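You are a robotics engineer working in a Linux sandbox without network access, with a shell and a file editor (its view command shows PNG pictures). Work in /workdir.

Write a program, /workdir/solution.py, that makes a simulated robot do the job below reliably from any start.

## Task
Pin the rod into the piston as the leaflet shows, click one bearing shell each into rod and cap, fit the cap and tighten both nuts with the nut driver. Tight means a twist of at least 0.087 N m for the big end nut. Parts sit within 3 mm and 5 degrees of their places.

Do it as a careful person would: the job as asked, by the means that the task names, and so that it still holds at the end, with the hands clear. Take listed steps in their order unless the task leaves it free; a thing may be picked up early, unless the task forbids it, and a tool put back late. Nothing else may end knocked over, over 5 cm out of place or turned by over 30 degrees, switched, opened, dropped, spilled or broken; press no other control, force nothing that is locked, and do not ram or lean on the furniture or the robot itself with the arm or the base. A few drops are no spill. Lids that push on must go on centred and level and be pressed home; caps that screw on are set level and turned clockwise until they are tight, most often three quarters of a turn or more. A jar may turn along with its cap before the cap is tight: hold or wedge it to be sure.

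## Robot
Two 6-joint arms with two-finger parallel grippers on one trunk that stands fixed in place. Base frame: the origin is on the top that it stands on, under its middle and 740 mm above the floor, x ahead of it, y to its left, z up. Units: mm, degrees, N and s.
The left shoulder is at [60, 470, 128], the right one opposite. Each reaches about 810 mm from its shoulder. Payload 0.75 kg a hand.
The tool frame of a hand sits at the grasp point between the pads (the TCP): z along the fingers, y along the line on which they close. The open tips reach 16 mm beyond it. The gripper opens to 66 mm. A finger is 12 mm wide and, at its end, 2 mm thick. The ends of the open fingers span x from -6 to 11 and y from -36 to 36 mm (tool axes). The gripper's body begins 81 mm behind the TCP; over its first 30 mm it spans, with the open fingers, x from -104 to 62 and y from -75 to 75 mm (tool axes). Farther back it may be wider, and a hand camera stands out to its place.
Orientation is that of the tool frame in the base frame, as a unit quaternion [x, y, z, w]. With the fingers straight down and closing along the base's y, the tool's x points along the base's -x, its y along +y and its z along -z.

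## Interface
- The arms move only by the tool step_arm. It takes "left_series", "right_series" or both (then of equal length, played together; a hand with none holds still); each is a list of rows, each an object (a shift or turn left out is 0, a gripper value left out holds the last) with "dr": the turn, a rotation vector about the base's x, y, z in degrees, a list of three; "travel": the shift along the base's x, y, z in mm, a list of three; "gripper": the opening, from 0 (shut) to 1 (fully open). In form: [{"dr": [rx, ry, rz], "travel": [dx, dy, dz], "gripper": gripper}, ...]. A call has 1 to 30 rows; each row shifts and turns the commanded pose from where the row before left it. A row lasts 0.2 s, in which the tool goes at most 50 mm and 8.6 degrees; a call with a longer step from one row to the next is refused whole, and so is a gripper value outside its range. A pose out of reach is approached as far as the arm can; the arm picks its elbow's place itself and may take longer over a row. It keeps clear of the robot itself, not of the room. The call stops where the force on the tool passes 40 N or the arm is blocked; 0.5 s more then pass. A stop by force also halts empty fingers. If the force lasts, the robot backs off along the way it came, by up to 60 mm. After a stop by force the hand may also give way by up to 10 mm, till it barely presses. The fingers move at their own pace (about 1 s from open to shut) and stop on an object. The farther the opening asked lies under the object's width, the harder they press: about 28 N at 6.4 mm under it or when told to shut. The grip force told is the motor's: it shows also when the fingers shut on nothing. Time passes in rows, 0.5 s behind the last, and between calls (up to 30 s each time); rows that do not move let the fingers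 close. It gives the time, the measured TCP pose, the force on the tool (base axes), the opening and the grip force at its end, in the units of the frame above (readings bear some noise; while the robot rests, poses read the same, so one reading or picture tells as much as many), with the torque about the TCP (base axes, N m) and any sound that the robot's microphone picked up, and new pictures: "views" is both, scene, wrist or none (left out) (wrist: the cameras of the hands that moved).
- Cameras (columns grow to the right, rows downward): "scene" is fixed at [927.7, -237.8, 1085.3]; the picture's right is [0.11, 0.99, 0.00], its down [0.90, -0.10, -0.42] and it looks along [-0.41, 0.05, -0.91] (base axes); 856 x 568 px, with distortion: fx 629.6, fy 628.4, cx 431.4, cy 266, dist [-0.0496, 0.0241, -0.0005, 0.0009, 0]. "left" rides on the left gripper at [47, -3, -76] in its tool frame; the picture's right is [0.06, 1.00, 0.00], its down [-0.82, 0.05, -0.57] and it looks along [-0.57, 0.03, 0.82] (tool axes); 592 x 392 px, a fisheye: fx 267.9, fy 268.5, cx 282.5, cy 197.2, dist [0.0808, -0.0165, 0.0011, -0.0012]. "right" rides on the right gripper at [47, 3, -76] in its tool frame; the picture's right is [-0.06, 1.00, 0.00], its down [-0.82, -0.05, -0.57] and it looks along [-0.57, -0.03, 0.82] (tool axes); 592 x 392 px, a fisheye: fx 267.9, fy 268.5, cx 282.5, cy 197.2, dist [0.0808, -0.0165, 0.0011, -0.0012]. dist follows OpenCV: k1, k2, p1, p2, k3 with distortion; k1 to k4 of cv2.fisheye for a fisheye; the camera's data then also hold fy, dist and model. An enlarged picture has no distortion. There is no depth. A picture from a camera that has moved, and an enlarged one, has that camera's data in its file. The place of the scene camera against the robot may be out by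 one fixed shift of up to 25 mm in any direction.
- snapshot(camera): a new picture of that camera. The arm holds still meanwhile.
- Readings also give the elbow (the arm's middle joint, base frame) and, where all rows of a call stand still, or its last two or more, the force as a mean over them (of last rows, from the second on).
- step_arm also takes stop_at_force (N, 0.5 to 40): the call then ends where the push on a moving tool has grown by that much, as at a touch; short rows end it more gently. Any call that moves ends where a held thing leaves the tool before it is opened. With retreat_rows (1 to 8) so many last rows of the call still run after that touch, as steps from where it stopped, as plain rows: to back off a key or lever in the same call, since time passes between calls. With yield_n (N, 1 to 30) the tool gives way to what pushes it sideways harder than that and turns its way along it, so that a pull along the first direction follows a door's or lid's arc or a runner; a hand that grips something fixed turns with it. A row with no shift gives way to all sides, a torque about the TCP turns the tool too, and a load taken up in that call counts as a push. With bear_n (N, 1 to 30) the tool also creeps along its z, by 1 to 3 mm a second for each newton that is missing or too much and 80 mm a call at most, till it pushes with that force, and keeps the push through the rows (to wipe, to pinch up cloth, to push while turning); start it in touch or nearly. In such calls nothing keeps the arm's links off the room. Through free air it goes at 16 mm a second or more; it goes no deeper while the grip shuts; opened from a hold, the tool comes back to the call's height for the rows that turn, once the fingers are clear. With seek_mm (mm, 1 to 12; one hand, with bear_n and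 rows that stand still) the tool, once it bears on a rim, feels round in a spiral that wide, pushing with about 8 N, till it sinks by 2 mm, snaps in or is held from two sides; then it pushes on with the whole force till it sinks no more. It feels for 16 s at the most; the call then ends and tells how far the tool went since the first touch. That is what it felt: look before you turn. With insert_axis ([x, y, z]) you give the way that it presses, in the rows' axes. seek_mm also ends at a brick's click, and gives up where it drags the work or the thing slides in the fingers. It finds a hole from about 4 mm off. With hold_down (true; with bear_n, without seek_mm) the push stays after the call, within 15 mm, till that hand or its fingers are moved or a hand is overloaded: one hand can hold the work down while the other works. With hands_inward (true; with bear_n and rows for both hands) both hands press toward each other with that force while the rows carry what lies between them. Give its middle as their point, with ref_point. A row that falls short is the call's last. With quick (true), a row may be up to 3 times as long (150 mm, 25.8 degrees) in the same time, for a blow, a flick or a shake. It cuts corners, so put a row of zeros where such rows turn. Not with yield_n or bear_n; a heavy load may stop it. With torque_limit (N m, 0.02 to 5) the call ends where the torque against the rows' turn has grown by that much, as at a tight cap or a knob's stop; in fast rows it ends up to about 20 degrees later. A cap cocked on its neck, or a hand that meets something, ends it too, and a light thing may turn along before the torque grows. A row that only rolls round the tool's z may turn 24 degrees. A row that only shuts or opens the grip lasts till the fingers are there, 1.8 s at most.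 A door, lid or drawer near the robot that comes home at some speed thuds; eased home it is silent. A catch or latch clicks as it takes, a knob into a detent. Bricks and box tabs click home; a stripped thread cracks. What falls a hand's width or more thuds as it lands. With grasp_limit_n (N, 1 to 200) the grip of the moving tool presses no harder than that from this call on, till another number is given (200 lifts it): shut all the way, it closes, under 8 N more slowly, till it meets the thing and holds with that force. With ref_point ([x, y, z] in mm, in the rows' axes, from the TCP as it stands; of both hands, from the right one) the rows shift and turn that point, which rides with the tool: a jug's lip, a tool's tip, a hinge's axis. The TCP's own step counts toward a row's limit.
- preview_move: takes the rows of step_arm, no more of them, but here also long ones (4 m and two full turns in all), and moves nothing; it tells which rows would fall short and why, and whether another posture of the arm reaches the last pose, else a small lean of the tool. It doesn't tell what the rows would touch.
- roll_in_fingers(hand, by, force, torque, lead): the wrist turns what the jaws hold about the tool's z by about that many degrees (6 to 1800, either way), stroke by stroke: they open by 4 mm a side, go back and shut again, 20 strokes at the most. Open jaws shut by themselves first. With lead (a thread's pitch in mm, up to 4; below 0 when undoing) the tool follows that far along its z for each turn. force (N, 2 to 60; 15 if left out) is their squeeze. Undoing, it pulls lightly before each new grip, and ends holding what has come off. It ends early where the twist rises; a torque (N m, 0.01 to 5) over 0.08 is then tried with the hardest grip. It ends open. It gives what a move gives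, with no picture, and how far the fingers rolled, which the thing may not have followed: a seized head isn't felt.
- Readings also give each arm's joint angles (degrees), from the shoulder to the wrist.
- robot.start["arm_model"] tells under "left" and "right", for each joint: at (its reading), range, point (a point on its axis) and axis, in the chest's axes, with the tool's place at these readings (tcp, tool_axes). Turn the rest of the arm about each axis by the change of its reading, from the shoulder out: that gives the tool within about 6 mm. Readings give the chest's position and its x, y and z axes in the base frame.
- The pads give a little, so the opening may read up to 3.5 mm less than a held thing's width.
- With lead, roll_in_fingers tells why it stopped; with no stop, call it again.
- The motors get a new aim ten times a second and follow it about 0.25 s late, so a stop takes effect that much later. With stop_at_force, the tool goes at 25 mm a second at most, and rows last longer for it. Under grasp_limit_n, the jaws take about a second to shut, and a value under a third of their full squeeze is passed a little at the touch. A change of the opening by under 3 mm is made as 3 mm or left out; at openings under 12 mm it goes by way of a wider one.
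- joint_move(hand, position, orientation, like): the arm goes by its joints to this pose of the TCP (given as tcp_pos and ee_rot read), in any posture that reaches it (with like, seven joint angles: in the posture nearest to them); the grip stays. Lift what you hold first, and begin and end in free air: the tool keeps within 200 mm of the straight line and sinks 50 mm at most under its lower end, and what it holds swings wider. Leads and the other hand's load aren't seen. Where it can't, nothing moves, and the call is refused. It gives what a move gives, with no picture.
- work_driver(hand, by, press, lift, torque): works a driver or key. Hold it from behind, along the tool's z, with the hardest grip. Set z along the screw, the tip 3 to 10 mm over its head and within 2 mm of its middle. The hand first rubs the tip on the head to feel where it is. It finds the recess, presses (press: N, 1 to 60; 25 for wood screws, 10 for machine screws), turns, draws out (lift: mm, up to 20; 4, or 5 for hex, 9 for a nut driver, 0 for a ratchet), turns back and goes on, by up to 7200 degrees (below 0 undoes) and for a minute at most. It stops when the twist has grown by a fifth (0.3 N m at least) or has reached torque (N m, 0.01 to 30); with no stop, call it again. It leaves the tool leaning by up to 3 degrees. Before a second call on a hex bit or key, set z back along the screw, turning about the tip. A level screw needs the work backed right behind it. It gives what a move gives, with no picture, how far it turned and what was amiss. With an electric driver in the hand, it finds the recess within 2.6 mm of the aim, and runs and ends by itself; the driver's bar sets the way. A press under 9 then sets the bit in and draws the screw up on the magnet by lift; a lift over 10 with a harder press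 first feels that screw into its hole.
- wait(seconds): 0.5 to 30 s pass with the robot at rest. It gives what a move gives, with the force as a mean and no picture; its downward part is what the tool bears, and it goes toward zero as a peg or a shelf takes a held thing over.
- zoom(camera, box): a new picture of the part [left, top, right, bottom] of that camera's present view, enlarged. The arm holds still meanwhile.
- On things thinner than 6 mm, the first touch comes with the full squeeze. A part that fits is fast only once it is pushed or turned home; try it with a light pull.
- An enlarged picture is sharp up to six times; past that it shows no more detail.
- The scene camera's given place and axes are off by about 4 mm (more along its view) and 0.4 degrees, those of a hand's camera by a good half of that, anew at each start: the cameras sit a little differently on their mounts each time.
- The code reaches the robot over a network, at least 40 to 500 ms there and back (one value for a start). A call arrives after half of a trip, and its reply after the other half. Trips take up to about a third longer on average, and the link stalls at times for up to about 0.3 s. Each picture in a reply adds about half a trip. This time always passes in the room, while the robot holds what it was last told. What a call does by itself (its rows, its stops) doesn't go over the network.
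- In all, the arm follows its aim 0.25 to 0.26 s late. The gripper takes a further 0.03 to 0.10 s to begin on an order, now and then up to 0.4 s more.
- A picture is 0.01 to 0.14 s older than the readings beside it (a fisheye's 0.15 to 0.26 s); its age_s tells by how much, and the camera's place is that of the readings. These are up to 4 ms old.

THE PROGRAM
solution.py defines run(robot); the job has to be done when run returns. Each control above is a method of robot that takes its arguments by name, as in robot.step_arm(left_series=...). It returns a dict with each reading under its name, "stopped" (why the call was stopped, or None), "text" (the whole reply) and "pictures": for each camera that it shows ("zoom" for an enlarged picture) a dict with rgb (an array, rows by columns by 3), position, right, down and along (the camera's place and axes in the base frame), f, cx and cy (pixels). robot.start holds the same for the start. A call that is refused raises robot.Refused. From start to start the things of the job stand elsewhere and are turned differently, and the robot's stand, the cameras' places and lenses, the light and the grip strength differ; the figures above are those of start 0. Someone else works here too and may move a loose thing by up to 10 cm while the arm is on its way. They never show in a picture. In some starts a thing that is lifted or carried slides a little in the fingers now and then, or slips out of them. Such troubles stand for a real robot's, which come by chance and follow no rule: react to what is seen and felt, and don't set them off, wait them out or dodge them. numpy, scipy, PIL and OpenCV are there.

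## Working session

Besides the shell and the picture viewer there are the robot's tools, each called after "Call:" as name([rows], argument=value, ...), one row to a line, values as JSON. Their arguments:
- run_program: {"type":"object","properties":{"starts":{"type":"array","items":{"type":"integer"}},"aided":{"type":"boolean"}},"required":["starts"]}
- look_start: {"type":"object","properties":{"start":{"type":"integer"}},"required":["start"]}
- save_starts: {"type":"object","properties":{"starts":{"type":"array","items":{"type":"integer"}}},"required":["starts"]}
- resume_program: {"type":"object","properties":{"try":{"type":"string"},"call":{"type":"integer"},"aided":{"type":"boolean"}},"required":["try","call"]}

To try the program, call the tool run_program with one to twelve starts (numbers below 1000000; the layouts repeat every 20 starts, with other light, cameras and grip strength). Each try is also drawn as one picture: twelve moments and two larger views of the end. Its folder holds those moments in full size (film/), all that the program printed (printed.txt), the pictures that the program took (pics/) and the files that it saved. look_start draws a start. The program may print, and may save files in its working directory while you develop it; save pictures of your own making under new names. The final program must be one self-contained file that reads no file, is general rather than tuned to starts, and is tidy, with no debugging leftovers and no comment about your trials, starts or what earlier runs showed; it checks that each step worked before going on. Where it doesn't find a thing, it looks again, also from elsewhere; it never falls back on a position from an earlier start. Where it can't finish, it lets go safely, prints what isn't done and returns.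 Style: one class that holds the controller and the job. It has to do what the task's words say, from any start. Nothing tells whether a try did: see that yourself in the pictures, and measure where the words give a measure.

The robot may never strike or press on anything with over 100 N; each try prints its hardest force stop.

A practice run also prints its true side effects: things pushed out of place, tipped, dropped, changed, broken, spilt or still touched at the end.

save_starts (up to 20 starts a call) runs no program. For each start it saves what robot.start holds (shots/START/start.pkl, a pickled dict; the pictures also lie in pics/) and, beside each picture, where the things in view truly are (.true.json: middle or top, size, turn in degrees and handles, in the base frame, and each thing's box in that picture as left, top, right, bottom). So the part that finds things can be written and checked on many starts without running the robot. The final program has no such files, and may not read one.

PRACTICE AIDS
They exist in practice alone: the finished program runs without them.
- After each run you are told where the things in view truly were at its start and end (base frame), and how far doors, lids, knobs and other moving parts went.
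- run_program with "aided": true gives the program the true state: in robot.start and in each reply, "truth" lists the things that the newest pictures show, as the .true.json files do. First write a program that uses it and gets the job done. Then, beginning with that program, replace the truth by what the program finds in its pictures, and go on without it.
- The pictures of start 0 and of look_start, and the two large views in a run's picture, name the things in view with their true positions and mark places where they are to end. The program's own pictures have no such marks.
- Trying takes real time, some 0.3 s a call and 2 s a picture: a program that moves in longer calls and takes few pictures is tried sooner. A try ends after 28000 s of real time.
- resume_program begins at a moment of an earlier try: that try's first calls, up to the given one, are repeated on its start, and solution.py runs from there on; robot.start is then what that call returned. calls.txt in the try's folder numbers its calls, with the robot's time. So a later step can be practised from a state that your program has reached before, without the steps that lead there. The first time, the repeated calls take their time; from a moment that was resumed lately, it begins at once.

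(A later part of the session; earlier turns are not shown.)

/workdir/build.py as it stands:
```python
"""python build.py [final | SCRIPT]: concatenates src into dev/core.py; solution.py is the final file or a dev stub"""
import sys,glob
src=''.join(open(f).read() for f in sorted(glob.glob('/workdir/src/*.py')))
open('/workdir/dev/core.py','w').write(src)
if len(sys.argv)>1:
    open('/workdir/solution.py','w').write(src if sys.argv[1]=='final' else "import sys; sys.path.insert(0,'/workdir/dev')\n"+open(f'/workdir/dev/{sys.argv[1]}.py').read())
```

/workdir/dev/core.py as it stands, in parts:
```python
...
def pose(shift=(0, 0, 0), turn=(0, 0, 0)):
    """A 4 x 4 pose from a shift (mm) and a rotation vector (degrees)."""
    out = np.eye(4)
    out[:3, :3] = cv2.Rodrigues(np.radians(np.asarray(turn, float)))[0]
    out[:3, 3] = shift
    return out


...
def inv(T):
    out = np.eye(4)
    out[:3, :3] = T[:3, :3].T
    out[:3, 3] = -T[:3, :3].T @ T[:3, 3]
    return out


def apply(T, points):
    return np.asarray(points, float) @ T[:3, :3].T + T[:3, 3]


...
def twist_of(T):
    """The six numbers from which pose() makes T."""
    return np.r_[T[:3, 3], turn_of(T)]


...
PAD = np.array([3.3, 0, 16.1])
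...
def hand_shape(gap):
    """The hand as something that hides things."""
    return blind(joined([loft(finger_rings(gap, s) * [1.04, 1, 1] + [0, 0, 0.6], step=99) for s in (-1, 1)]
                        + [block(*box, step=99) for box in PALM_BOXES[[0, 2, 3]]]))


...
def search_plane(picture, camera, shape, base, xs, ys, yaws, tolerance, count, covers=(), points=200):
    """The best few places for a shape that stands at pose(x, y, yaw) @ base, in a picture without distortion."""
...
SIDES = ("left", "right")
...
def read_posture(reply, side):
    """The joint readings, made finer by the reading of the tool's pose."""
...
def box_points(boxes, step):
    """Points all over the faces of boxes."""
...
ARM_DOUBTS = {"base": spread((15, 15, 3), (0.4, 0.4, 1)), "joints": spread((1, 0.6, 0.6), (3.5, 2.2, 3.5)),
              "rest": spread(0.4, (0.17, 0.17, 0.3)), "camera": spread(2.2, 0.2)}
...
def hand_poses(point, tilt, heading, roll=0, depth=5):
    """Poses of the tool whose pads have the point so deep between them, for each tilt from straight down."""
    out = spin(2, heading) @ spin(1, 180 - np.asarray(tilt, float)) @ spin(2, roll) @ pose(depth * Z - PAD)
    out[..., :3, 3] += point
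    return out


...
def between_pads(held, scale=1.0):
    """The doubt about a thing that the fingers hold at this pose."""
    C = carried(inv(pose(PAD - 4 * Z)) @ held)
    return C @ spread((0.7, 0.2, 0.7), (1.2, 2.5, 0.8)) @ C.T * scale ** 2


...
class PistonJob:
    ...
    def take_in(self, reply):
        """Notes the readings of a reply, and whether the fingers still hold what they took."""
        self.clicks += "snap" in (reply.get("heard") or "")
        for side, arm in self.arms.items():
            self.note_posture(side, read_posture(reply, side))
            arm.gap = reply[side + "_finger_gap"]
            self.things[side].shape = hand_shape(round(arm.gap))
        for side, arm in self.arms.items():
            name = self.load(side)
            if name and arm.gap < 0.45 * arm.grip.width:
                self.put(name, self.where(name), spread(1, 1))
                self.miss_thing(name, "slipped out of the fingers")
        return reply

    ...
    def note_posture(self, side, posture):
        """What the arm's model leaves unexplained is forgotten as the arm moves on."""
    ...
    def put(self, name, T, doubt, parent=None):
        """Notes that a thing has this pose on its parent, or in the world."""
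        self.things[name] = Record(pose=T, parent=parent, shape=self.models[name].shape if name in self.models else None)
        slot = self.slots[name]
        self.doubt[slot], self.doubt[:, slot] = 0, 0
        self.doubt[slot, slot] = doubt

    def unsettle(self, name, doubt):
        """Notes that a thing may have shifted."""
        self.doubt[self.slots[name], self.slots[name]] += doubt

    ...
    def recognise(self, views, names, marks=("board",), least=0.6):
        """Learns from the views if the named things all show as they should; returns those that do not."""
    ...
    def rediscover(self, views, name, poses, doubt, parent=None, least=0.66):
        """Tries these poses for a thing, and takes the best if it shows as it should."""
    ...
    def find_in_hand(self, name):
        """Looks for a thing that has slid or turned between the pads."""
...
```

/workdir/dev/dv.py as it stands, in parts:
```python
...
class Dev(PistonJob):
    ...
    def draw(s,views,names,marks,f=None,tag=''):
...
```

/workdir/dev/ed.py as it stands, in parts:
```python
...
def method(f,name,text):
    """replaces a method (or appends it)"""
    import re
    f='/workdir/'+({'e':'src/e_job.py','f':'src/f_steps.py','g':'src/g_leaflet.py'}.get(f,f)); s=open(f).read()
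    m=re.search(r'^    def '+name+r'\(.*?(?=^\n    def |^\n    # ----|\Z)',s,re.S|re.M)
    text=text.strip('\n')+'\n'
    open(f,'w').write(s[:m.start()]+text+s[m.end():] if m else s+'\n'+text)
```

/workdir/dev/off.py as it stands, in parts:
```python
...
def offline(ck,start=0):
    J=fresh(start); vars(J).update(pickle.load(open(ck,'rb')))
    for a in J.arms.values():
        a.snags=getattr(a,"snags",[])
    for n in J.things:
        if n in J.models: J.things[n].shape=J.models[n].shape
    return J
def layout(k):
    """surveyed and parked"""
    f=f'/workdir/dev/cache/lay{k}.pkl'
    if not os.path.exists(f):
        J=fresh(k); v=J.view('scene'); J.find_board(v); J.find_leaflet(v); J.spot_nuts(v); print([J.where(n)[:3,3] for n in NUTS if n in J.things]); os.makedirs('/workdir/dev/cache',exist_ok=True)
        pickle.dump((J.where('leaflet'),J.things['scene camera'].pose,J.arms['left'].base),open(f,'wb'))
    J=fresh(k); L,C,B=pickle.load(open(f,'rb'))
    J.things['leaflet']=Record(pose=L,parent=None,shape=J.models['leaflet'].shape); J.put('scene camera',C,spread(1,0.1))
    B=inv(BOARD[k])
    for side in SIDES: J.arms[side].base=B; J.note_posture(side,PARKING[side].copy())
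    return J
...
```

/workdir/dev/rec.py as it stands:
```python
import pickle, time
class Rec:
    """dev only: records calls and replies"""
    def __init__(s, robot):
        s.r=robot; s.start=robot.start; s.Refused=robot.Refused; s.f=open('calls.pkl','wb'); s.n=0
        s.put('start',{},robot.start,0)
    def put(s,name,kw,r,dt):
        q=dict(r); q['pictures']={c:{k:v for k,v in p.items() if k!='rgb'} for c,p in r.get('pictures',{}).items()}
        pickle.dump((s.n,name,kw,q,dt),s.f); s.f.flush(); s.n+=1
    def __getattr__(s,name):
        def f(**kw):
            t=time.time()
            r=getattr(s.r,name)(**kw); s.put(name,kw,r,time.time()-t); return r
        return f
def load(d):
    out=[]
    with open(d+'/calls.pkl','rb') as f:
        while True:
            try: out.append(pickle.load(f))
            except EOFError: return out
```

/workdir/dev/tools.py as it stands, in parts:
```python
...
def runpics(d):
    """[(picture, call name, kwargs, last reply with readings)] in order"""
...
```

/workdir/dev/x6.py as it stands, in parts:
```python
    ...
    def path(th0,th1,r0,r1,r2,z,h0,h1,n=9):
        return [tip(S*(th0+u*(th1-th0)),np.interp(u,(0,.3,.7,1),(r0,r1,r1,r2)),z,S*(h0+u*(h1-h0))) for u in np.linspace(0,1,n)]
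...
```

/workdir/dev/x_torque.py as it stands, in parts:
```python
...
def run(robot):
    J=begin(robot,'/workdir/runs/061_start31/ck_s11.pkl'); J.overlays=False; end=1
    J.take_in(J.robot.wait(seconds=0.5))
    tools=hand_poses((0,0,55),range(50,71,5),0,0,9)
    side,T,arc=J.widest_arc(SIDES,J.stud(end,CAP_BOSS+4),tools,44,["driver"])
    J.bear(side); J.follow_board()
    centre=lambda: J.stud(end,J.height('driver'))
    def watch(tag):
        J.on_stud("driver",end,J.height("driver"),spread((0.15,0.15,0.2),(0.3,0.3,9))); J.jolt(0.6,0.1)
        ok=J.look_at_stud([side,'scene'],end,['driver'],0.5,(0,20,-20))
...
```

```bash
cd /workdir; mkdir -p old/src_064 && cp src/*.py old/src_064/; cd dev; python - <<'E'
from ed import *
method('e','find_in_hand','''    def find_in_hand(self, name):
        """Looks for a thing that has slid or turned between the pads."""
        side, held = self.things[name].parent, self.things[name].pose
        tool, corners = self.things[side].pose, apply(held, box_points(self.models[name].boxes, 999))
        reach = min(np.ptp(corners, axis=0).max() / 2.5, 20)
        box = np.array([corners.min(0) - reach, corners.max(0) + reach]).clip((-45, -35, -15), (45, 35, 45))
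        view = self.view(side, apply(tool, box_points(box.T.reshape(1, 6), 99)))
        plane, slides = pose(PAD - 4 * Z, (90, 0, 0)), np.linspace(-reach, reach, 41)
        found = search_plane(view.picture, inv(plane) @ self.things[side + " camera"].pose, self.models[name].shape,
                             inv(plane) @ held, slides, slides, np.arange(-60, 61, 3), 2, 12,
                             [(self.things[side].shape, inv(plane))])
        sunk = [pose(-share * reach * tool[2, :3] * [1, 0, 1]) @ held for share in (0, 0.25, 0.5)]
        return self.rediscover([view], name, sunk + [plane @ T for T, _ in found], lambda T: between_pads(T, 2), side)
''')
E
cd ..; python build.py; cat > /tmp/p30.py <<'E'
import sys; sys.path.insert(0,'/workdir/dev')
from off import *
def test(run,ck,name,call,tilt):
    d='/workdir/runs/'+run; J=offline(d+'/ck_'+ck+'.pkl'); J.overlays=False; J.time_limit=9999
    P={p['call']:(p,n,kw,last) for p,n,kw,last in runpics(d) if call-2<=p['call']<=call+3}
    print({k:(v[1],v[0]['cam']) for k,v in P.items()})
    p,_,_,last=P[call]; side=p['cam']
    for s in SIDES: J.note_posture(s,read_posture(last,s)); J.arms[s].gap=last[s+'_finger_gap']; J.things[s].shape=hand_shape(round(J.arms[s].gap))
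    rec=lambda k:Record(picture=P[k][0],carrier=P[k][0]['cam']+' camera',mount=np.eye(4))
    held=inv(hand_poses((0,0,7),tilt,90,0,2)); J.put(name,held,between_pads(held),side)
    J.unsettle(side+' rest',3*ARM_DOUBTS['rest']); J.recognise([rec(call)],())
    J.view=lambda c,pts=None: rec(call)
    t=time.time(); ok=J.find_in_hand(name); print(run,ok,twist_of(inv(held)@J.things[name].pose),f'{time.time()-t:.1f}s',J.last_fit.match)
    J.draw([rec(call)],[name],('board',),None,'_'+run)
for a in eval(sys.argv[1]): test(*a)
E
python /tmp/p30.py "[('064_start23','s8','nut 1',697,44),('064_start23','s8','nut 1',700,44),('064_start23','s8','nut 1',694,44)]"; cat dev/ed.py
```

```text
{697: ('zoom', 'left'), 698: ('snapshot', 'scene'), 699: ('zoom', 'scene'), 700: ('zoom', 'left')}
look left FAIL board:0.19/26 0.4s
      left [-0.15 -0.88 -0.02  0.11 -0.03 -0.23]
rediscover nut 1 True [ 0.03 -0.57  1.61 -4.92 -0.2  -0.41] 2.2s
064_start23 True [ 0.03 -0.57  1.61 -4.92 -0.2  -0.41] 1.3s {'board': (0.10714285714285714, 15), 'nut 1': (0.30927835051546393, 30)}
{698: ('snapshot', 'scene'), 699: ('zoom', 'scene'), 700: ('zoom', 'left'), 703: ('zoom', 'left')}
look left FAIL board:0.12/17 0.3s
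rediscover nut 1 True [ 0.01 -0.62  1.56 -5.22 -0.01 -0.28] 2.1s
064_start23 True [ 0.01 -0.62  1.56 -5.22 -0.01 -0.28] 1.2s {'board': (0.13380281690140844, 19), 'nut 1': (0.5238095238095238, 44)}
{694: ('zoom', 'left'), 697: ('zoom', 'left')}
look left FAIL board:0.14/4 0.3s
rediscover nut 1 False  2.1s
064_start23 False [0. 0. 0. 0. 0. 0.] 1.3s {'board': (0.08108108108108109, 3), 'nut 1': (0.21951219512195122, 18)}
def sub(f,a,b,n=1):
    f='/workdir/'+({'m':'src/b_models.py','c':'src/c_fit.py','d':'src/d_arm.py','e':'src/e_job.py','f':'src/f_steps.py','g':'src/g_leaflet.py','a':'src/a_geometry.py','dv':'dev/dv.py'}.get(f,f))
    s=open(f).read(); assert s.count(a)>=1,(f,a); assert n==0 or s.count(a)==1,('many',f,a); open(f,'w').write(s.replace(a,b))
def method(f,name,text):
    """replaces a method (or appends it)"""
    import re
    f='/workdir/'+({'e':'src/e_job.py','f':'src/f_steps.py','g':'src/g_leaflet.py'}.get(f,f)); s=open(f).read()
    m=re.search(r'^    def '+name+r'\(.*?(?=^\n    def |^\n    # ----|\Z)',s,re.S|re.M)
    text=text.strip('\n')+'\n'
    open(f,'w').write(s[:m.start()]+text+s[m.end():] if m else s+'\n'+text)
```

```bash
cd /workdir; sed -n 29,60p dev/tools.py; ls -t /tmp/look_*064_start23* | head; python - <<'E'
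import sys; sys.path.insert(0,'/workdir/dev')
from off import *
J=offline('/workdir/runs/064_start23/ck_s8.pkl')
for n in J.things: print(n,J.things[n].parent,twist_of(J.things[n].pose))
E
grep -n checkpoint runs/064_start23/log.txt
```

```text
def toolpose(r,h):
    T=np.eye(4); T[:3,:3]=Rotation.from_quat(r[h+'_ee_rot']).as_matrix(); T[:3,3]=r[h+'_tcp_pos']; return T
def runpics(d):
    """[(picture, call name, kwargs, last reply with readings)] in order"""
    files=sorted(glob.glob(d+'/pics/*.png')); out=[]; last=None; used={}
    for n,name,kw,r,dt in load(d):
        if 'left_tcp_pos' in r: last=r
        for c in r['pictures']:
            fs=[f for f in files if f.endswith('_'+c+'.png')]; i=used.get(c,0); used[c]=i+1
            p=loadpic(fs[i]); p['cam']=kw.get('camera',c); p['call']=n; out.append((p,name,kw,last))
    return out
/tmp/look_-001_left_064_start23.jpg
board None [0. 0. 0. 0. 0. 0.]
piston None [   0.89   -0.21    0.26   -0.23    0.05 -179.82]
rod None [  1.28  -0.16 165.35  -0.08  -0.03  -0.01]
pin piston [ 0.16 -0.   46.    0.    0.01 -0.  ]
cap rod [ -0.36  -0.36   0.01 179.92   0.01  -0.3 ]
shell 1 cap [ 0.02  0.04  0.17  0.7  -0.03  0.  ]
shell 2 rod [   0.05   -0.1     0.3    -0.18   -0.99 -179.75]
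driver None [ 20. 280.  15.   0.   0.   0.]
left None [-249.48  327.81  337.56   32.34  165.63   -0.48]
left camera left [ 46.63  -4.01 -74.36 -28.16 -26.48  83.5 ]
right None [  3.17 -79.39 182.7  -76.83 -76.18 -64.11]
right camera right [ 49.66   3.75 -75.49 -26.86 -28.56  90.22]
scene camera None [ 215.56 -235.92 1116.66 -123.65 -116.12   12.99]
leaflet scene camera [ 138.81 -199.21 1193.51   93.01  110.04  -38.11]
nut 1 None [-133.5  196.5   15.     0.     0.     0. ]
nut 2 None [-171.   148.5    0.     0.     0.     0. ]
25:[30 t48] checkpoint s1
64:[120 t171] checkpoint s2
123:[246 t347] checkpoint s3
166:[317 t445] checkpoint s4
188:[335 t468] checkpoint s5
318:[523 t729] checkpoint s6
365:[602 t838] checkpoint s7
402:[668 t925] checkpoint s8
```

```bash
cd /workdir; ls runs/064_start23/pics | grep png | sort -n | tail -2; ls runs/064_start23/pics | wc -l; sed -i "s|files=sorted(glob.glob(d+'/pics/\*.png'))|files=sorted(glob.glob(d+'/pics/*.png'),key=lambda f:int(os.path.basename(f).split('_')[0]))|" dev/tools.py; head -3 dev/tools.py; python /tmp/p30.py "[('064_start23','s8','nut 1',697,44),('064_start23','s8','nut 1',700,44),('064_start23','s8','nut 1',694,44)]"
```

```text
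1563_zoom.png
1566_zoom.png
756
import json, glob, pickle, numpy as np, cv2
from PIL import Image
from core import *Traceback (most recent call last):
  File "/tmp/p30.py", line 15, in <module>
    for a in eval(sys.argv[1]): test(*a)
                                ~~~~^^^^
  File "/tmp/p30.py", line 5, in test
    P={p['call']:(p,n,kw,last) for p,n,kw,last in runpics(d) if call-2<=p['call']<=call+3}
                                                  ~~~~~~~^^^
  File "/workdir/dev/tools.py", line 33, in runpics
    files=sorted(glob.glob(d+'/pics/*.png'),key=lambda f:int(os.path.basename(f).split('_')[0])); out=[]; last=None; used={}
  File "/workdir/dev/tools.py", line 33, in <lambda>
    files=sorted(glob.glob(d+'/pics/*.png'),key=lambda f:int(os.path.basename(f).split('_')[0])); out=[]; last=None; used={}
                                                             ^^
NameError: name 'os' is not defined. Did you forget to import 'os'?
```

```bash
cd /workdir; sed -i '1s/import json/import os, json/' dev/tools.py; python /tmp/p30.py "[('064_start23','s8','nut 1',697,44),('064_start23','s8','nut 1',700,44),('064_start23','s8','nut 1',694,44)]"
```

```text
{697: ('zoom', 'left'), 698: ('snapshot', 'scene'), 699: ('zoom', 'scene'), 700: ('zoom', 'left')}
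look left ok board:0.92/121 0.1s
rediscover nut 1 True [ 0.01 -0.71 -2.09 -0.41  0.11  0.08] 2.0s
064_start23 True [ 0.01 -0.71 -2.09 -0.41  0.11  0.08] 1.2s {'board': (0.9307692307692308, 121), 'nut 1': (0.6458333333333334, 62)}
{698: ('snapshot', 'scene'), 699: ('zoom', 'scene'), 700: ('zoom', 'left'), 703: ('zoom', 'left')}
look left ok board:0.89/267 0.1s
rediscover nut 1 True [ 0.06 -0.33 -2.21  0.41  0.1  -0.03] 0.7s
064_start23 True [ 0.06 -0.33 -2.21  0.41  0.1  -0.03] 0.5s {'board': (0.8963210702341137, 268), 'nut 1': (0.6, 30)}
{694: ('zoom', 'left'), 697: ('zoom', 'left')}
look left ok board:1.00/11 0.0s
rediscover nut 1 True [-0.    0.2   0.55 -0.08 -0.38 -0.23] 2.4s
064_start23 True [-0.    0.2   0.55 -0.08 -0.38 -0.23] 1.5s {'board': (0.6666666666666666, 12), 'nut 1': (0.36363636363636365, 48)}
```

```bash
cd /workdir; cat /tmp/p23.py; python /tmp/p23.py 2>&1 | tail -70
```

```text
import sys; sys.path.insert(0,'/workdir/dev')
from off import *
for run,ck in eval(sys.argv[1]):
    d='/workdir/runs/'+run; J=offline(f'{d}/ck_s{ck}.pkl'); L=open(d+'/log.txt').read().split('\n')
    a=[int(l[1:].split()[0]) for l in L if f'=== STEP {ck} ' in l][0]; b=([int(l[1:].split()[0]) for l in L if f'=== STEP {ck+1} ' in l]+[9999])[0]
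    arc=[l for l in L if ' arc ' in l and a<int(l[1:].split()[0])<b][0]; side=arc.split()[3]; print(run,arc)
    ns=[int(l[1:].split()[0]) for l in L if ' stroke ' in l and a<int(l[1:].split()[0])<b]
    C={n:(kw,r) for n,name,kw,r,dt in load(d)}
    for n in ns[:int(sys.argv[2])]:
        out=[]
        for m in (n-1,n):
            r=C[m][1]; J.note_posture(side,read_posture(r,side)); T=J.things[side].pose
            out+=[str(apply(T,PAD-9*Z).round(1)),'%.0f'%np.degrees(np.arccos(-T[2,2])),'y%.0f'%np.degrees(np.arcsin(T[2,1])),'gap',str(r[side+'_finger_gap']),'rows',str(len(C[m][0].get(side+'_series',[])))]
        print(n,' '.join(out))
Traceback (most recent call last):
  File "/tmp/p23.py", line 3, in <module>
    for run,ck in eval(sys.argv[1]):
                       ~~~~~~~~^^^
IndexError: list index out of range
```

```bash
cd /workdir; python /tmp/p23.py "[('064_start28',10),('064_start22',10),('064_start22',11),('064_start24',10),('064_start24',11),('064_start29',10),('064_start29',11),('064_start26',10),('064_start26',11)]" 7 2>&1 | cut -c1-170; grep -A45 "STEP 10" runs/064_start28/log.txt | cut -c1-160 | tail -26
```

```text
064_start28 [693 t845] arc left tilt 60 head 10 x [-0.49 -0.09 -0.87] at [-4. -1. 61.] 100.0
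702 [ -0.4  33.2 249.5] 60 y-0 gap 31.4 rows 9 [  0.1  33.1 252.6] 60 y-1 gap 44.6 rows 9
704 [ -0.1  32.8 252.7] 61 y0 gap 28.1 rows 9 [ -1.6  32.7 249.8] 60 y-0 gap 43.9 rows 9
706 [  0.2  33.2 251.3] 61 y0 gap 29.4 rows 9 [ -0.2  31.6 248.9] 60 y-1 gap 44.2 rows 9
708 [  0.4  32.9 250.2] 61 y0 gap 31.4 rows 9 [ -1.3  31.9 248.4] 60 y-1 gap 44.2 rows 9
713 [  0.5  33.2 249.1] 61 y-0 gap 27.4 rows 9 [ -0.4  32.4 249.4] 60 y-1 gap 44.6 rows 9
715 [  0.9  33.1 248.8] 61 y0 gap 30.7 rows 9 [ -1.4  30.9 250.2] 60 y-1 gap 43.6 rows 9
717 [  0.7  33.2 251.1] 61 y0 gap 30.4 rows 9 [  0.1  31.8 249.1] 60 y-0 gap 43.6 rows 9
064_start22 [667 t864] arc left tilt 60 head 10 x [-0.49 -0.09 -0.87] at [-4. -1. 61.] 100.0
676 [  0.6  31.1 246.4] 61 y-1 gap 31.2 rows 9 [ -0.4  32.1 250.4] 60 y-0 gap 44.4 rows 9
678 [ -0.3  32.1 252.3] 61 y0 gap 27.4 rows 9 [ -1.1  31.8 249.5] 60 y-0 gap 44.4 rows 9
680 [  0.2  31.6 249.8] 60 y0 gap 30.5 rows 9 [ -0.4  32.4 250. ] 60 y-0 gap 44.4 rows 9
682 [  0.1  32.8 250.9] 61 y0 gap 30.7 rows 9 [ -0.2  32.6 250. ] 60 y-0 gap 43.7 rows 9
687 [  0.1  33.  249.2] 61 y0 gap 27.4 rows 9 [ -0.5  32.4 249.8] 60 y-1 gap 44.4 rows 9
689 [  0.4  33.1 247.7] 61 y0 gap 30.7 rows 9 [ -0.5  32.5 249.5] 60 y-1 gap 43.7 rows 9
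691 [  0.5  33.3 249.8] 61 y0 gap 30.7 rows 9 [ -0.8  32.8 249.3] 60 y-0 gap 43.7 rows 9
064_start22 [802 t1124] arc left tilt 65 head -5 x [-0.42  0.04 -0.91] at [-5.  0. 61.] 75.0
811 [  0.5 -33.3 251.4] 65 y0 gap 27.4 rows 7 [ -0.8 -35.2 251.1] 65 y0 gap 44.4 rows 7
813 [  0.6 -33.6 251.7] 65 y0 gap 28.8 rows 7 [ -0.5 -34.9 250. ] 65 y0 gap 43.7 rows 7
815 [  1.  -34.2 251.5] 65 y0 gap 31.2 rows 7 [ -0.5 -34.4 250.1] 65 y1 gap 43.9 rows 7
817 [  0.6 -33.4 251.1] 65 y0 gap 30.7 rows 7 [ -0.5 -34.5 248.9] 65 y0 gap 43.7 rows 7
822 [  0.4 -32.7 250.2] 65 y0 gap 27.8 rows 7 [ -1.  -35.1 250.1] 65 y1 gap 43.9 rows 7
824 [  0.7 -32.9 249.5] 65 y0 gap 28.3 rows 7 [ -0.5 -34.2 250.2] 65 y1 gap 44.4 rows 7
826 [  0.5 -33.3 251.1] 65 y0 gap 30.7 rows 7 [ -1.9 -34.2 249. ] 65 y1 gap 43.7 rows 7
064_start24 [670 t909] arc left tilt 65 head 10 x [-0.42 -0.07 -0.91] at [-5. -1. 61.] 100.0
679 [  0.2  32.2 250.5] 65 y-0 gap 31.1 rows 9 [ -1.   31.2 250.4] 65 y0 gap 44.0 rows 9
681 [  0.5  32.7 251.8] 65 y-0 gap 27.4 rows 9 [ -0.4  30.8 250.7] 65 y0 gap 44.4 rows 9
683 [ -0.1  32.8 251.6] 65 y-0 gap 30.7 rows 9 [ -0.8  30.7 250.1] 65 y0 gap 43.7 rows 9
685 [  0.5  33.2 249.9] 65 y-0 gap 30.7 rows 9 [ -1.2  31.2 250. ] 65 y0 gap 43.7 rows 9
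690 [  0.6  32.7 251. ] 65 y-0 gap 27.4 rows 9 [ -0.6  31.3 250. ] 65 y0 gap 44.4 rows 9
692 [  0.6  33.2 250.9] 65 y-0 gap 30.7 rows 9 [ -0.3  31.8 249.3] 65 y0 gap 43.7 rows 9
694 [  1.   32.4 251.1] 65 y-0 gap 30.3 rows 9 [ -0.5  31.8 249.1] 65 y0 gap 43.7 rows 9
064_start24 [808 t1175] arc right tilt 65 head 80 x [-0.07 -0.42 -0.91] at [-1. -5. 61.] 75.0
818 [  1.  -33.6 253.8] 66 y1 gap 29.6 rows 6 [  1.6 -33.6 251. ] 66 y0 gap 43.7 rows 6
820 [  1.7 -33.5 251.8] 65 y1 gap 31.4 rows 6 [  2.7 -34.8 250.7] 66 y-0 gap 44.4 rows 6
822 [  0.7 -32.9 251.6] 65 y1 gap 28.9 rows 6 [  1.9 -34.6 250.7] 65 y-0 gap 43.7 rows 6
824 [  0.9 -33.1 251.5] 65 y1 gap 27.4 rows 6 [  2.8 -35.8 250.5] 65 y0 gap 44.4 rows 6
829 [ -0.1 -33.2 251. ] 65 y1 gap 27.8 rows 6 [  0.8 -34.9 249.6] 66 y-0 gap 43.7 rows 6
831 [  0.3 -33.2 251.2] 66 y1 gap 28.1 rows 6 [  1.5 -35.3 249.4] 66 y-0 gap 44.4 rows 6
833 [  0.1 -33.2 250.7] 65 y1 gap 31.1 rows 6 [  0.9 -34.2 249. ] 66 y-0 gap 43.7 rows 6
064_start29 [684 t801] arc left tilt 65 head -5 x [-0.42  0.04 -0.91] at [-5.  0. 61.] 75.0
693 [  0.5  32.5 251.7] 66 y0 gap 27.2 rows 7 [ -0.3  32.1 251. ] 65 y-1 gap 44.2 rows 7
695 [  1.3  32.6 251.5] 66 y-0 gap 27.5 rows 7 [  0.3  31.9 251.1] 65 y-1 gap 43.5 rows 7
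697 [  0.5  32.8 252.4] 66 y0 gap 27.5 rows 7 [ -1.   31.6 249.9] 65 y-0 gap 43.9 rows 7
699 [  1.7  33.8 251.2] 66 y-0 gap 30.3 rows 7 [ -0.3  31.3 248.9] 65 y-1 gap 44.5 rows 7
704 [  0.6  32.5 251. ] 65 y0 gap 31.3 rows 4 [ -1.   32.  249.8] 65 y-1 gap 44.2 rows 4
709 [  1.1  33.2 251.2] 66 y-0 gap 27.5 rows 7 [  0.2  32.  249.4] 65 y-1 gap 44.5 rows 7
711 [  1.1  32.8 251.4] 66 y0 gap 27.5 rows 7 [  0.1  31.5 249.2] 65 y-1 gap 43.9 rows 7
064_start29 [886 t1130] arc right tilt 60 head 90 x [ 0.   -0.5  -0.87] at [ 0. -4. 61.] 95.0
895 [ -0.  -34.8 251.1] 60 y2 gap 28.9 rows 9 [ -0.8 -34.  250.7] 61 y-0 gap 43.9 rows 9
897 [ -1.2 -33.5 250.8] 60 y1 gap 28.2 rows 9 [  0.2 -34.5 250.2] 61 y0 gap 44.2 rows 9
899 [ -0.9 -33.8 250.5] 60 y1 gap 31.3 rows 9 [ -1.1 -34.4 250.6] 61 y0 gap 44.2 rows 9
901 [ -1.4 -33.9 250.3] 60 y1 gap 27.5 rows 9 [ -0.1 -34.6 249.3] 61 y-0 gap 44.5 rows 9
906 [ -0.8 -33.8 250.1] 60 y1 gap 30.9 rows 9 [ -0.3 -34.4 249.8] 61 y0 gap 43.9 rows 9
908 [ -0.8 -33.4 249.6] 60 y1 gap 27.2 rows 9 [ -0.2 -34.2 249.6] 61 y0 gap 44.2 rows 9
910 [ -0.8 -33.7 250.4] 60 y1 gap 30.9 rows 9 [ -0.3 -34.5 248.7] 61 y-0 gap 43.9 rows 9
064_start26 [863 t1420] arc left tilt 60 head 10 x [-0.49 -0.09 -0.87] at [-4. -1. 61.] 100.0
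872 [  0.5  33.5 251.4] 61 y0 gap 31.1 rows 9 [ -0.2  33.9 250. ] 60 y-1 gap 44.0 rows 9
874 [  0.2  34.  250.7] 61 y0 gap 27.4 rows 9 [  0.4  33.  249.6] 60 y-1 gap 44.4 rows 9
876 [  0.6  33.3 251. ] 61 y0 gap 30.7 rows 9 [ -0.4  33.4 249.5] 60 y-1 gap 43.7 rows 9
878 [  1.   33.5 250. ] 61 y0 gap 30.7 rows 9 [  0.3  33.3 249.6] 60 y-1 gap 43.7 rows 9
883 [  0.8  32.7 248. ] 61 y-0 gap 27.4 rows 9 [  0.8  34.6 249. ] 60 y-1 gap 44.4 rows 9
885 [  0.3  33.1 250. ] 61 y0 gap 29.2 rows 9 [  0.   33.6 248.6] 60 y-1 gap 44.4 rows 9
887 [  0.8  33.6 249.9] 61 y-0 gap 31.1 rows 9 [ -0.4  32.8 248.1] 60 y-1 gap 44.0 rows 9
064_start26 [996 t1699] arc left tilt 65 head -5 x [-0.42  0.04 -0.91] at [-5.  0. 61.] 75.0
1005 [ -0.2 -32.3 252.3] 65 y0 gap 31.4 rows 7 [ -0.7 -33.6 251.4] 65 y0 gap 44.4 rows 7
1007 [  0.8 -32.7 251.8] 65 y-0 gap 28.5 rows 7 [ -1.1 -34.  251.5] 65 y0 gap 44.4 rows 7
1009 [  1.4 -32.9 252.1] 65 y-0 gap 27.4 rows 7 [ -0.3 -34.1 250.1] 65 y-0 gap 44.4 rows 7
1011 [  0.3 -31.6 252.4] 65 y0 gap 27.8 rows 7 [ -1.8 -33.7 250.5] 65 y0 gap 43.7 rows 7
1016 [  1.3 -31.4 249.3] 65 y-0 gap 27.8 rows 7 [ -0.8 -34.7 249.6] 65 y0 gap 43.7 rows 7
1018 [  1.2 -32.9 250.9] 65 y-0 gap 27.4 rows 7 [ -0.8 -33.5 249.6] 65 y0 gap 43.7 rows 7
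1020 [  0.1 -31.8 251.1] 65 y0 gap 27.8 rows 7 [ -1.6 -33.6 249.6] 65 y0 gap 43.7 rows 7
[690 t842] look left scene ok board:0.91/880 cap:0.92/573 driver:0.77/265 rod:0.93/188 0.2s
[690 t842]    offset driver [-0.13  0.18  1.13  0.25  0.05  0.3 ]
[692 t844] fingers left 44 -> 43.9 force 0.0
[693 t845] arc left tilt 60 head 10 x [-0.49 -0.09 -0.87] at [-4. -1. 61.] 100.0
[694 t848] travel left tilt 60 head 11 x [-0.49 -0.09 -0.87] at [-33.  24. 277.] 0.1s
[697 t849] look left scene ok board:0.86/779 cap:0.97/527 driver:0.80/291 rod:0.93/153 0.2s
[697 t849]       driver [-0.05  0.03  0.    0.03 -0.02  1.  ]
[697 t849]       rod [ 0.06  1.51 -0.06 -0.57 -0.06  0.53]
[697 t849]    offset driver [-2.29  0.29 -0.44  0.02 -0.75  0.95]
[702 t858] stroke 100.0 gap 31.4
[704 t865] stroke 100.0 gap 28.1
[706 t872] stroke 100.0 gap 29.4
[708 t878] stroke 100.0 gap 31.4
[711 t879] look left scene ok board:0.88/778 cap:0.96/532 driver:0.86/309 rod:0.93/149 0.2s
[711 t879]       driver [-0.05  0.05  0.03  0.04 -0.01  3.43]
[711 t879]       rod [ 0.29  0.72 -0.03 -0.3  -0.04 -0.09]
[711 t879]    offset driver [-0.41  0.41 -0.02  0.08 -0.08  2.79]
[713 t887] stroke 100.0 gap 27.4
[715 t893] stroke 100.0 gap 30.7
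[717 t899] stroke 100.0 gap 30.4
[719 t906] stroke 100.0 gap 27.4
[722 t907] look left scene ok board:0.88/765 cap:0.95/528 driver:0.76/305 rod:0.94/151 0.2s
[722 t907]       driver [-0.06  0.02  0.02  0.03  0.04  7.42]
[722 t907]       rod [ 0.08  0.68 -0.01 -0.3  -0.07  0.15]
[722 t907]    offset driver [ 0.06 -0.08  0.02  0.06  0.04  7.34]
[724 t914] stroke 100.0 gap 30.7
```

```bash
cd /workdir; python /tmp/p23.py "[('064_start28',10)]" 30 2>&1 | cut -c1-170 | tail -12; awk '/=== STEP 10/{f=1} f' runs/064_start28/log.txt | cut -c1-200 | sed -n 45,80p; ls runs/064_start28/ | grep look_07 | tr '\n' ' '
```

```text
737 [  0.2  33.1 247. ] 60 y0 gap 27.7 rows 9 [ -0.2  32.  246.8] 60 y-1 gap 43.9 rows 9
739 [  0.5  34.  246.6] 61 y0 gap 31.4 rows 9 [ -1.5  31.3 247.1] 60 y-1 gap 44.2 rows 9
741 [  0.6  32.8 248.4] 61 y0 gap 28.1 rows 9 [ -1.3  32.7 246. ] 60 y-1 gap 44.2 rows 9
746 [  1.2  33.  247. ] 61 y-0 gap 29.4 rows 9 [  0.1  32.8 245.9] 60 y-1 gap 43.6 rows 9
748 [  0.9  33.  247.5] 61 y0 gap 31.4 rows 9 [ -0.3  32.1 244.9] 60 y-0 gap 44.2 rows 9
750 [  1.3  31.1 247.4] 61 y0 gap 27.4 rows 9 [  0.   32.2 245.7] 60 y-0 gap 44.6 rows 9
752 [  0.6  32.6 247.3] 61 y0 gap 30.4 rows 9 [ -0.5  31.7 246.1] 60 y-0 gap 44.6 rows 9
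757 [  0.2  33.3 247.7] 61 y-0 gap 31.0 rows 4 [ -1.2  31.1 245.4] 60 y-1 gap 43.9 rows 4
762 [  0.2  33.1 246. ] 60 y-0 gap 27.4 rows 4 [  0.3  31.3 243.8] 60 y-1 gap 44.2 rows 4
767 [  0.9  32.3 245.4] 60 y-1 gap 30.7 rows 4 [ -0.6  31.1 245.5] 60 y-0 gap 43.6 rows 4
772 [  0.2  33.9 246.4] 61 y-0 gap 28.1 rows 4 [ -0.4  31.5 244.3] 60 y-1 gap 44.2 rows 4
777 [  0.4  34.  245.5] 61 y-0 gap 27.4 rows 4 [ -1.2  30.3 244. ] 60 y-1 gap 44.6 rows 4
[722 t907]    offset driver [ 0.06 -0.08  0.02  0.06  0.04  7.34]
[724 t914] stroke 100.0 gap 30.7
[726 t921] stroke 100.0 gap 29.7
[728 t928] stroke 100.0 gap 27.7
[730 t934] stroke 100.0 gap 31.0
[733 t935] look left scene ok board:0.88/777 cap:0.96/539 driver:0.81/302 rod:0.92/146 0.2s
[733 t935]       driver [-0.05 -0.01 -0.01  0.02  0.04  3.37]
[733 t935]       rod [ 0.1   0.69 -0.04 -0.3  -0.07  0.12]
[733 t935]    offset driver [ 0.02 -0.03 -0.03  0.03  0.02  3.29]
[735 t943] stroke 100.0 gap 30.0
[737 t949] stroke 100.0 gap 27.7
[739 t956] stroke 100.0 gap 31.4
[741 t962] stroke 100.0 gap 28.1
[744 t964] look left scene ok board:0.87/782 cap:0.94/547 driver:0.78/284 rod:0.92/146 0.2s
[744 t964]       driver [-0.06 -0.02  0.02  0.    0.04  5.94]
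[744 t964]       rod [ 0.46  0.71 -0.03 -0.31  0.08  0.12]
[744 t964]    offset driver [-0.29 -0.31  0.    0.13 -0.09  5.9 ]
[746 t972] stroke 100.0 gap 29.4
[748 t978] stroke 100.0 gap 31.4
[750 t984] stroke 100.0 gap 27.4
[752 t991] stroke 100.0 gap 30.4
[755 t992] look left scene ok board:0.88/767 cap:0.94/543 driver:0.81/283 rod:0.94/146 0.2s
[755 t992]       driver [-0.03 -0.05  0.06 -0.03  0.02  9.15]
[755 t992]       rod [ 0.22  0.71 -0.03 -0.36 -0.05  0.04]
[755 t992]    offset driver [ 0.06  0.04  0.03 -0.05  0.07  9.05]
[757 t998] stroke 40 gap 31.0
[760 t999] look left scene ok board:0.88/770 cap:0.94/556 driver:0.86/313 rod:0.94/150 0.2s
[760 t999]       driver [ 0.   -0.04  0.01 -0.03  0.03 -1.1 ]
[760 t999]       rod [ 0.46  0.68 -0.05 -0.3   0.05  0.19]
[760 t999]    offset driver [ 0.03 -0.16  0.01  0.08  0.03 -1.  ]
[762 t1005] stroke 40 gap 27.4
[765 t1006] look left scene ok board:0.87/764 cap:0.94/554 driver:0.73/266 rod:0.93/147 1.1s
[765 t1006]       rod [ 0.43  0.72 -0.03 -0.33  0.03  0.09]
[765 t1006]    offset driver [ 0.11 -0.03  0.    0.03  0.01 -0.05]
[767 t1014] stroke 40 gap 30.7
[770 t1015] look left scene ok board:0.88/767 cap:0.94/547 driver:0.81/283 rod:0.94/145 0.2s
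look_0711_left.jpg look_0711_scene.jpg look_0722_left.jpg look_0722_scene.jpg look_0733_left.jpg look_0733_scene.jpg look_0744_left.jpg look_0744_scene.jpg look_0755_left.jpg look_0755_scene.jpg look_0760_left.jpg look_0760_scene.jpg look_0765_left.jpg look_0765_scene.jpg look_0770_left.jpg look_0770_scene.jpg look_0775_left.jpg look_0775_scene.jpg look_0780_left.jpg look_0780_scene.jpg look_0786_left.jpg look_0788_left.jpg look_0791_left.jpg look_0798_left.jpg 
```

```bash
cd /workdir; python /tmp/p23.py "[('064_start28',11)]" 30 2>&1 | cut -c1-170 | tail -22; awk '/=== STEP 11/{f=1} f' runs/064_start28/log.txt | cut -c1-200 | grep -vE "^\S+ \S+       " | sed -n 22,75p
```

```text
064_start28 [825 t1068] arc left tilt 65 head -5 x [-0.42  0.04 -0.91] at [-5.  0. 61.] 75.0
835 [  0.5 -32.6 251.2] 65 y0 gap 31.4 rows 7 [ -0.6 -33.9 251. ] 65 y0 gap 44.2 rows 7
837 [  1.  -31.7 253.1] 65 y-0 gap 29.0 rows 7 [ -0.3 -33.9 250.4] 65 y0 gap 43.9 rows 7
839 [  0.8 -33.3 251.8] 65 y0 gap 27.4 rows 7 [ -1.6 -35.9 250.2] 65 y0 gap 44.6 rows 7
841 [  1.3 -32.  252.3] 65 y0 gap 28.1 rows 7 [ -0.6 -34.  249. ] 65 y0 gap 43.9 rows 7
846 [  1.9 -32.3 255.3] 65 y0 gap 29.0 rows 7 [ -0.9 -35.9 249.1] 65 y0 gap 43.9 rows 7
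849 [  2.9 -30.1 247.6] 64 y0 gap 20.1 rows 0 [ -0.  -33.4 251.1] 65 y0 gap 43.9 rows 8
[826 t1071] travel left tilt 65 head -5 x [-0.42  0.02 -0.91] at [-37. -26. 275.] 0.1s
[829 t1072] look left scene ok board:0.84/777 cap:0.91/493 driver:0.81/296 rod:0.92/55 0.4s
[829 t1072]    offset driver [ 1.69 -2.33 -0.51  0.85  0.72 -0.56]
[835 t1082] stroke 75.0 gap 31.4
[837 t1088] stroke 75.0 gap 29.0
[839 t1094] stroke 75.0 gap 27.4
[841 t1100] stroke 75.0 gap 28.1
[844 t1101] look left scene ok board:0.84/760 cap:0.91/516 driver:0.85/317 rod:0.93/51 0.2s
[846 t1108] stroke 75.0 gap 29.0
[847 t1110] SOUND heard: thud, thud, thud 'thud, thud, thud'
[847 t1110] STOP stopped in row 4 (left hand): the held thing left the tool; the commanded pose is now the measured one
[848 t1111] SOUND heard: thud 'thud'
[849 t1115] stroke 75.0 gap 20.1
[849 t1115] TROUBLE Unfinished('the driver is not where it should be') miss_thing:1152 < expect:1798 < turn:2490 < tighten:2506 < logged:70
[852 t1117] fingers left 44 -> 43.9 force 0.1
[855 t1124] travel left tilt 10 head -12 x [-0.91  0.37 -0.18] at [-250.  326.  338.] 0.1s
[857 t1124] look scene ok board:0.92/1215 0.0s
[857 t1124] follow_board [ 0.17 -0.38 -0.01  0.    0.    0.02]
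[859 t1130] travel left tilt 51 head -57 x [-0.76 -0.63  0.13] at [-76.  25. 290.] 0.0s
[861 t1131] look left ok board:0.91/470 piston:0.78/85 0.0s
[863 t1131] rediscover driver False  0.9s
[863 t1131] inspect driver [  1. -33. 239.]
[864 t1136] travel left tilt 41 head -37 x [-0.48 -0.87  0.11] at [-100.  -12.  136.] 0.0s
[866 t1137] look left ok board:0.93/688 piston:0.85/206 0.0s
[867 t1137] rediscover driver False  0.1s
[867 t1137] rediscover driver False  0.9s
[868 t1137] rediscover driver False  0.1s
[868 t1137] rediscover driver False  1.0s
[869 t1145] travel left tilt 11 head -12 x [-0.91  0.37 -0.18] at [-249.  327.  338.] 0.0s
[870 t1145] inspect driver [-75 -57  20]
[871 t1150] travel left tilt 36 head -82 x [-0.96 -0.27  0.1 ] at [-129.   20.  145.] 0.0s
[873 t1151] look left ok board:0.94/715 piston:0.83/184 0.0s
[874 t1151] rediscover driver False  0.1s
[874 t1151] rediscover driver False  0.9s
[875 t1151] rediscover driver False  0.1s
[875 t1151] rediscover driver False  1.0s
[875 t1151] inspect driver [-135 -192   20]
[876 t1158] travel left tilt 10 head -12 x [-0.91  0.37 -0.18] at [-250.  327.  339.] 0.0s
[877 t1162] travel right tilt 28 head 25 x [ 0.55 -0.83  0.08] at [-176. -258.  156.] 0.0s
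[879 t1164] look right ok board:0.93/506 0.0s
[880 t1164] rediscover driver False  0.1s
[880 t1164] rediscover driver False  0.8s
[881 t1164] rediscover driver False  0.1s
[881 t1164] rediscover driver False  0.9s
[881 t1164] inspect driver [-15 279  20]
[882 t1172] travel right tilt 10 head 24 x [-0.89 -0.42 -0.18] at [-250. -387.  337.] 0.0s
[883 t1175] travel left tilt 28 head -34 x [-0.42 -0.9   0.08] at [-93. 279. 157.] 0.0s
[885 t1176] look left ok board:0.98/227 0.0s
[886 t1176] rediscover driver False  0.1s
[886 t1176] rediscover driver False  1.2s
[887 t1176] rediscover driver False  0.1s
[887 t1176] rediscover driver False  0.8s
[887 t1176] inspect driver [  60 -138   20]
[888 t1186] travel left tilt 11 head -11 x [-0.91  0.37 -0.18] at [-249.  326.  338.] 0.0s
```

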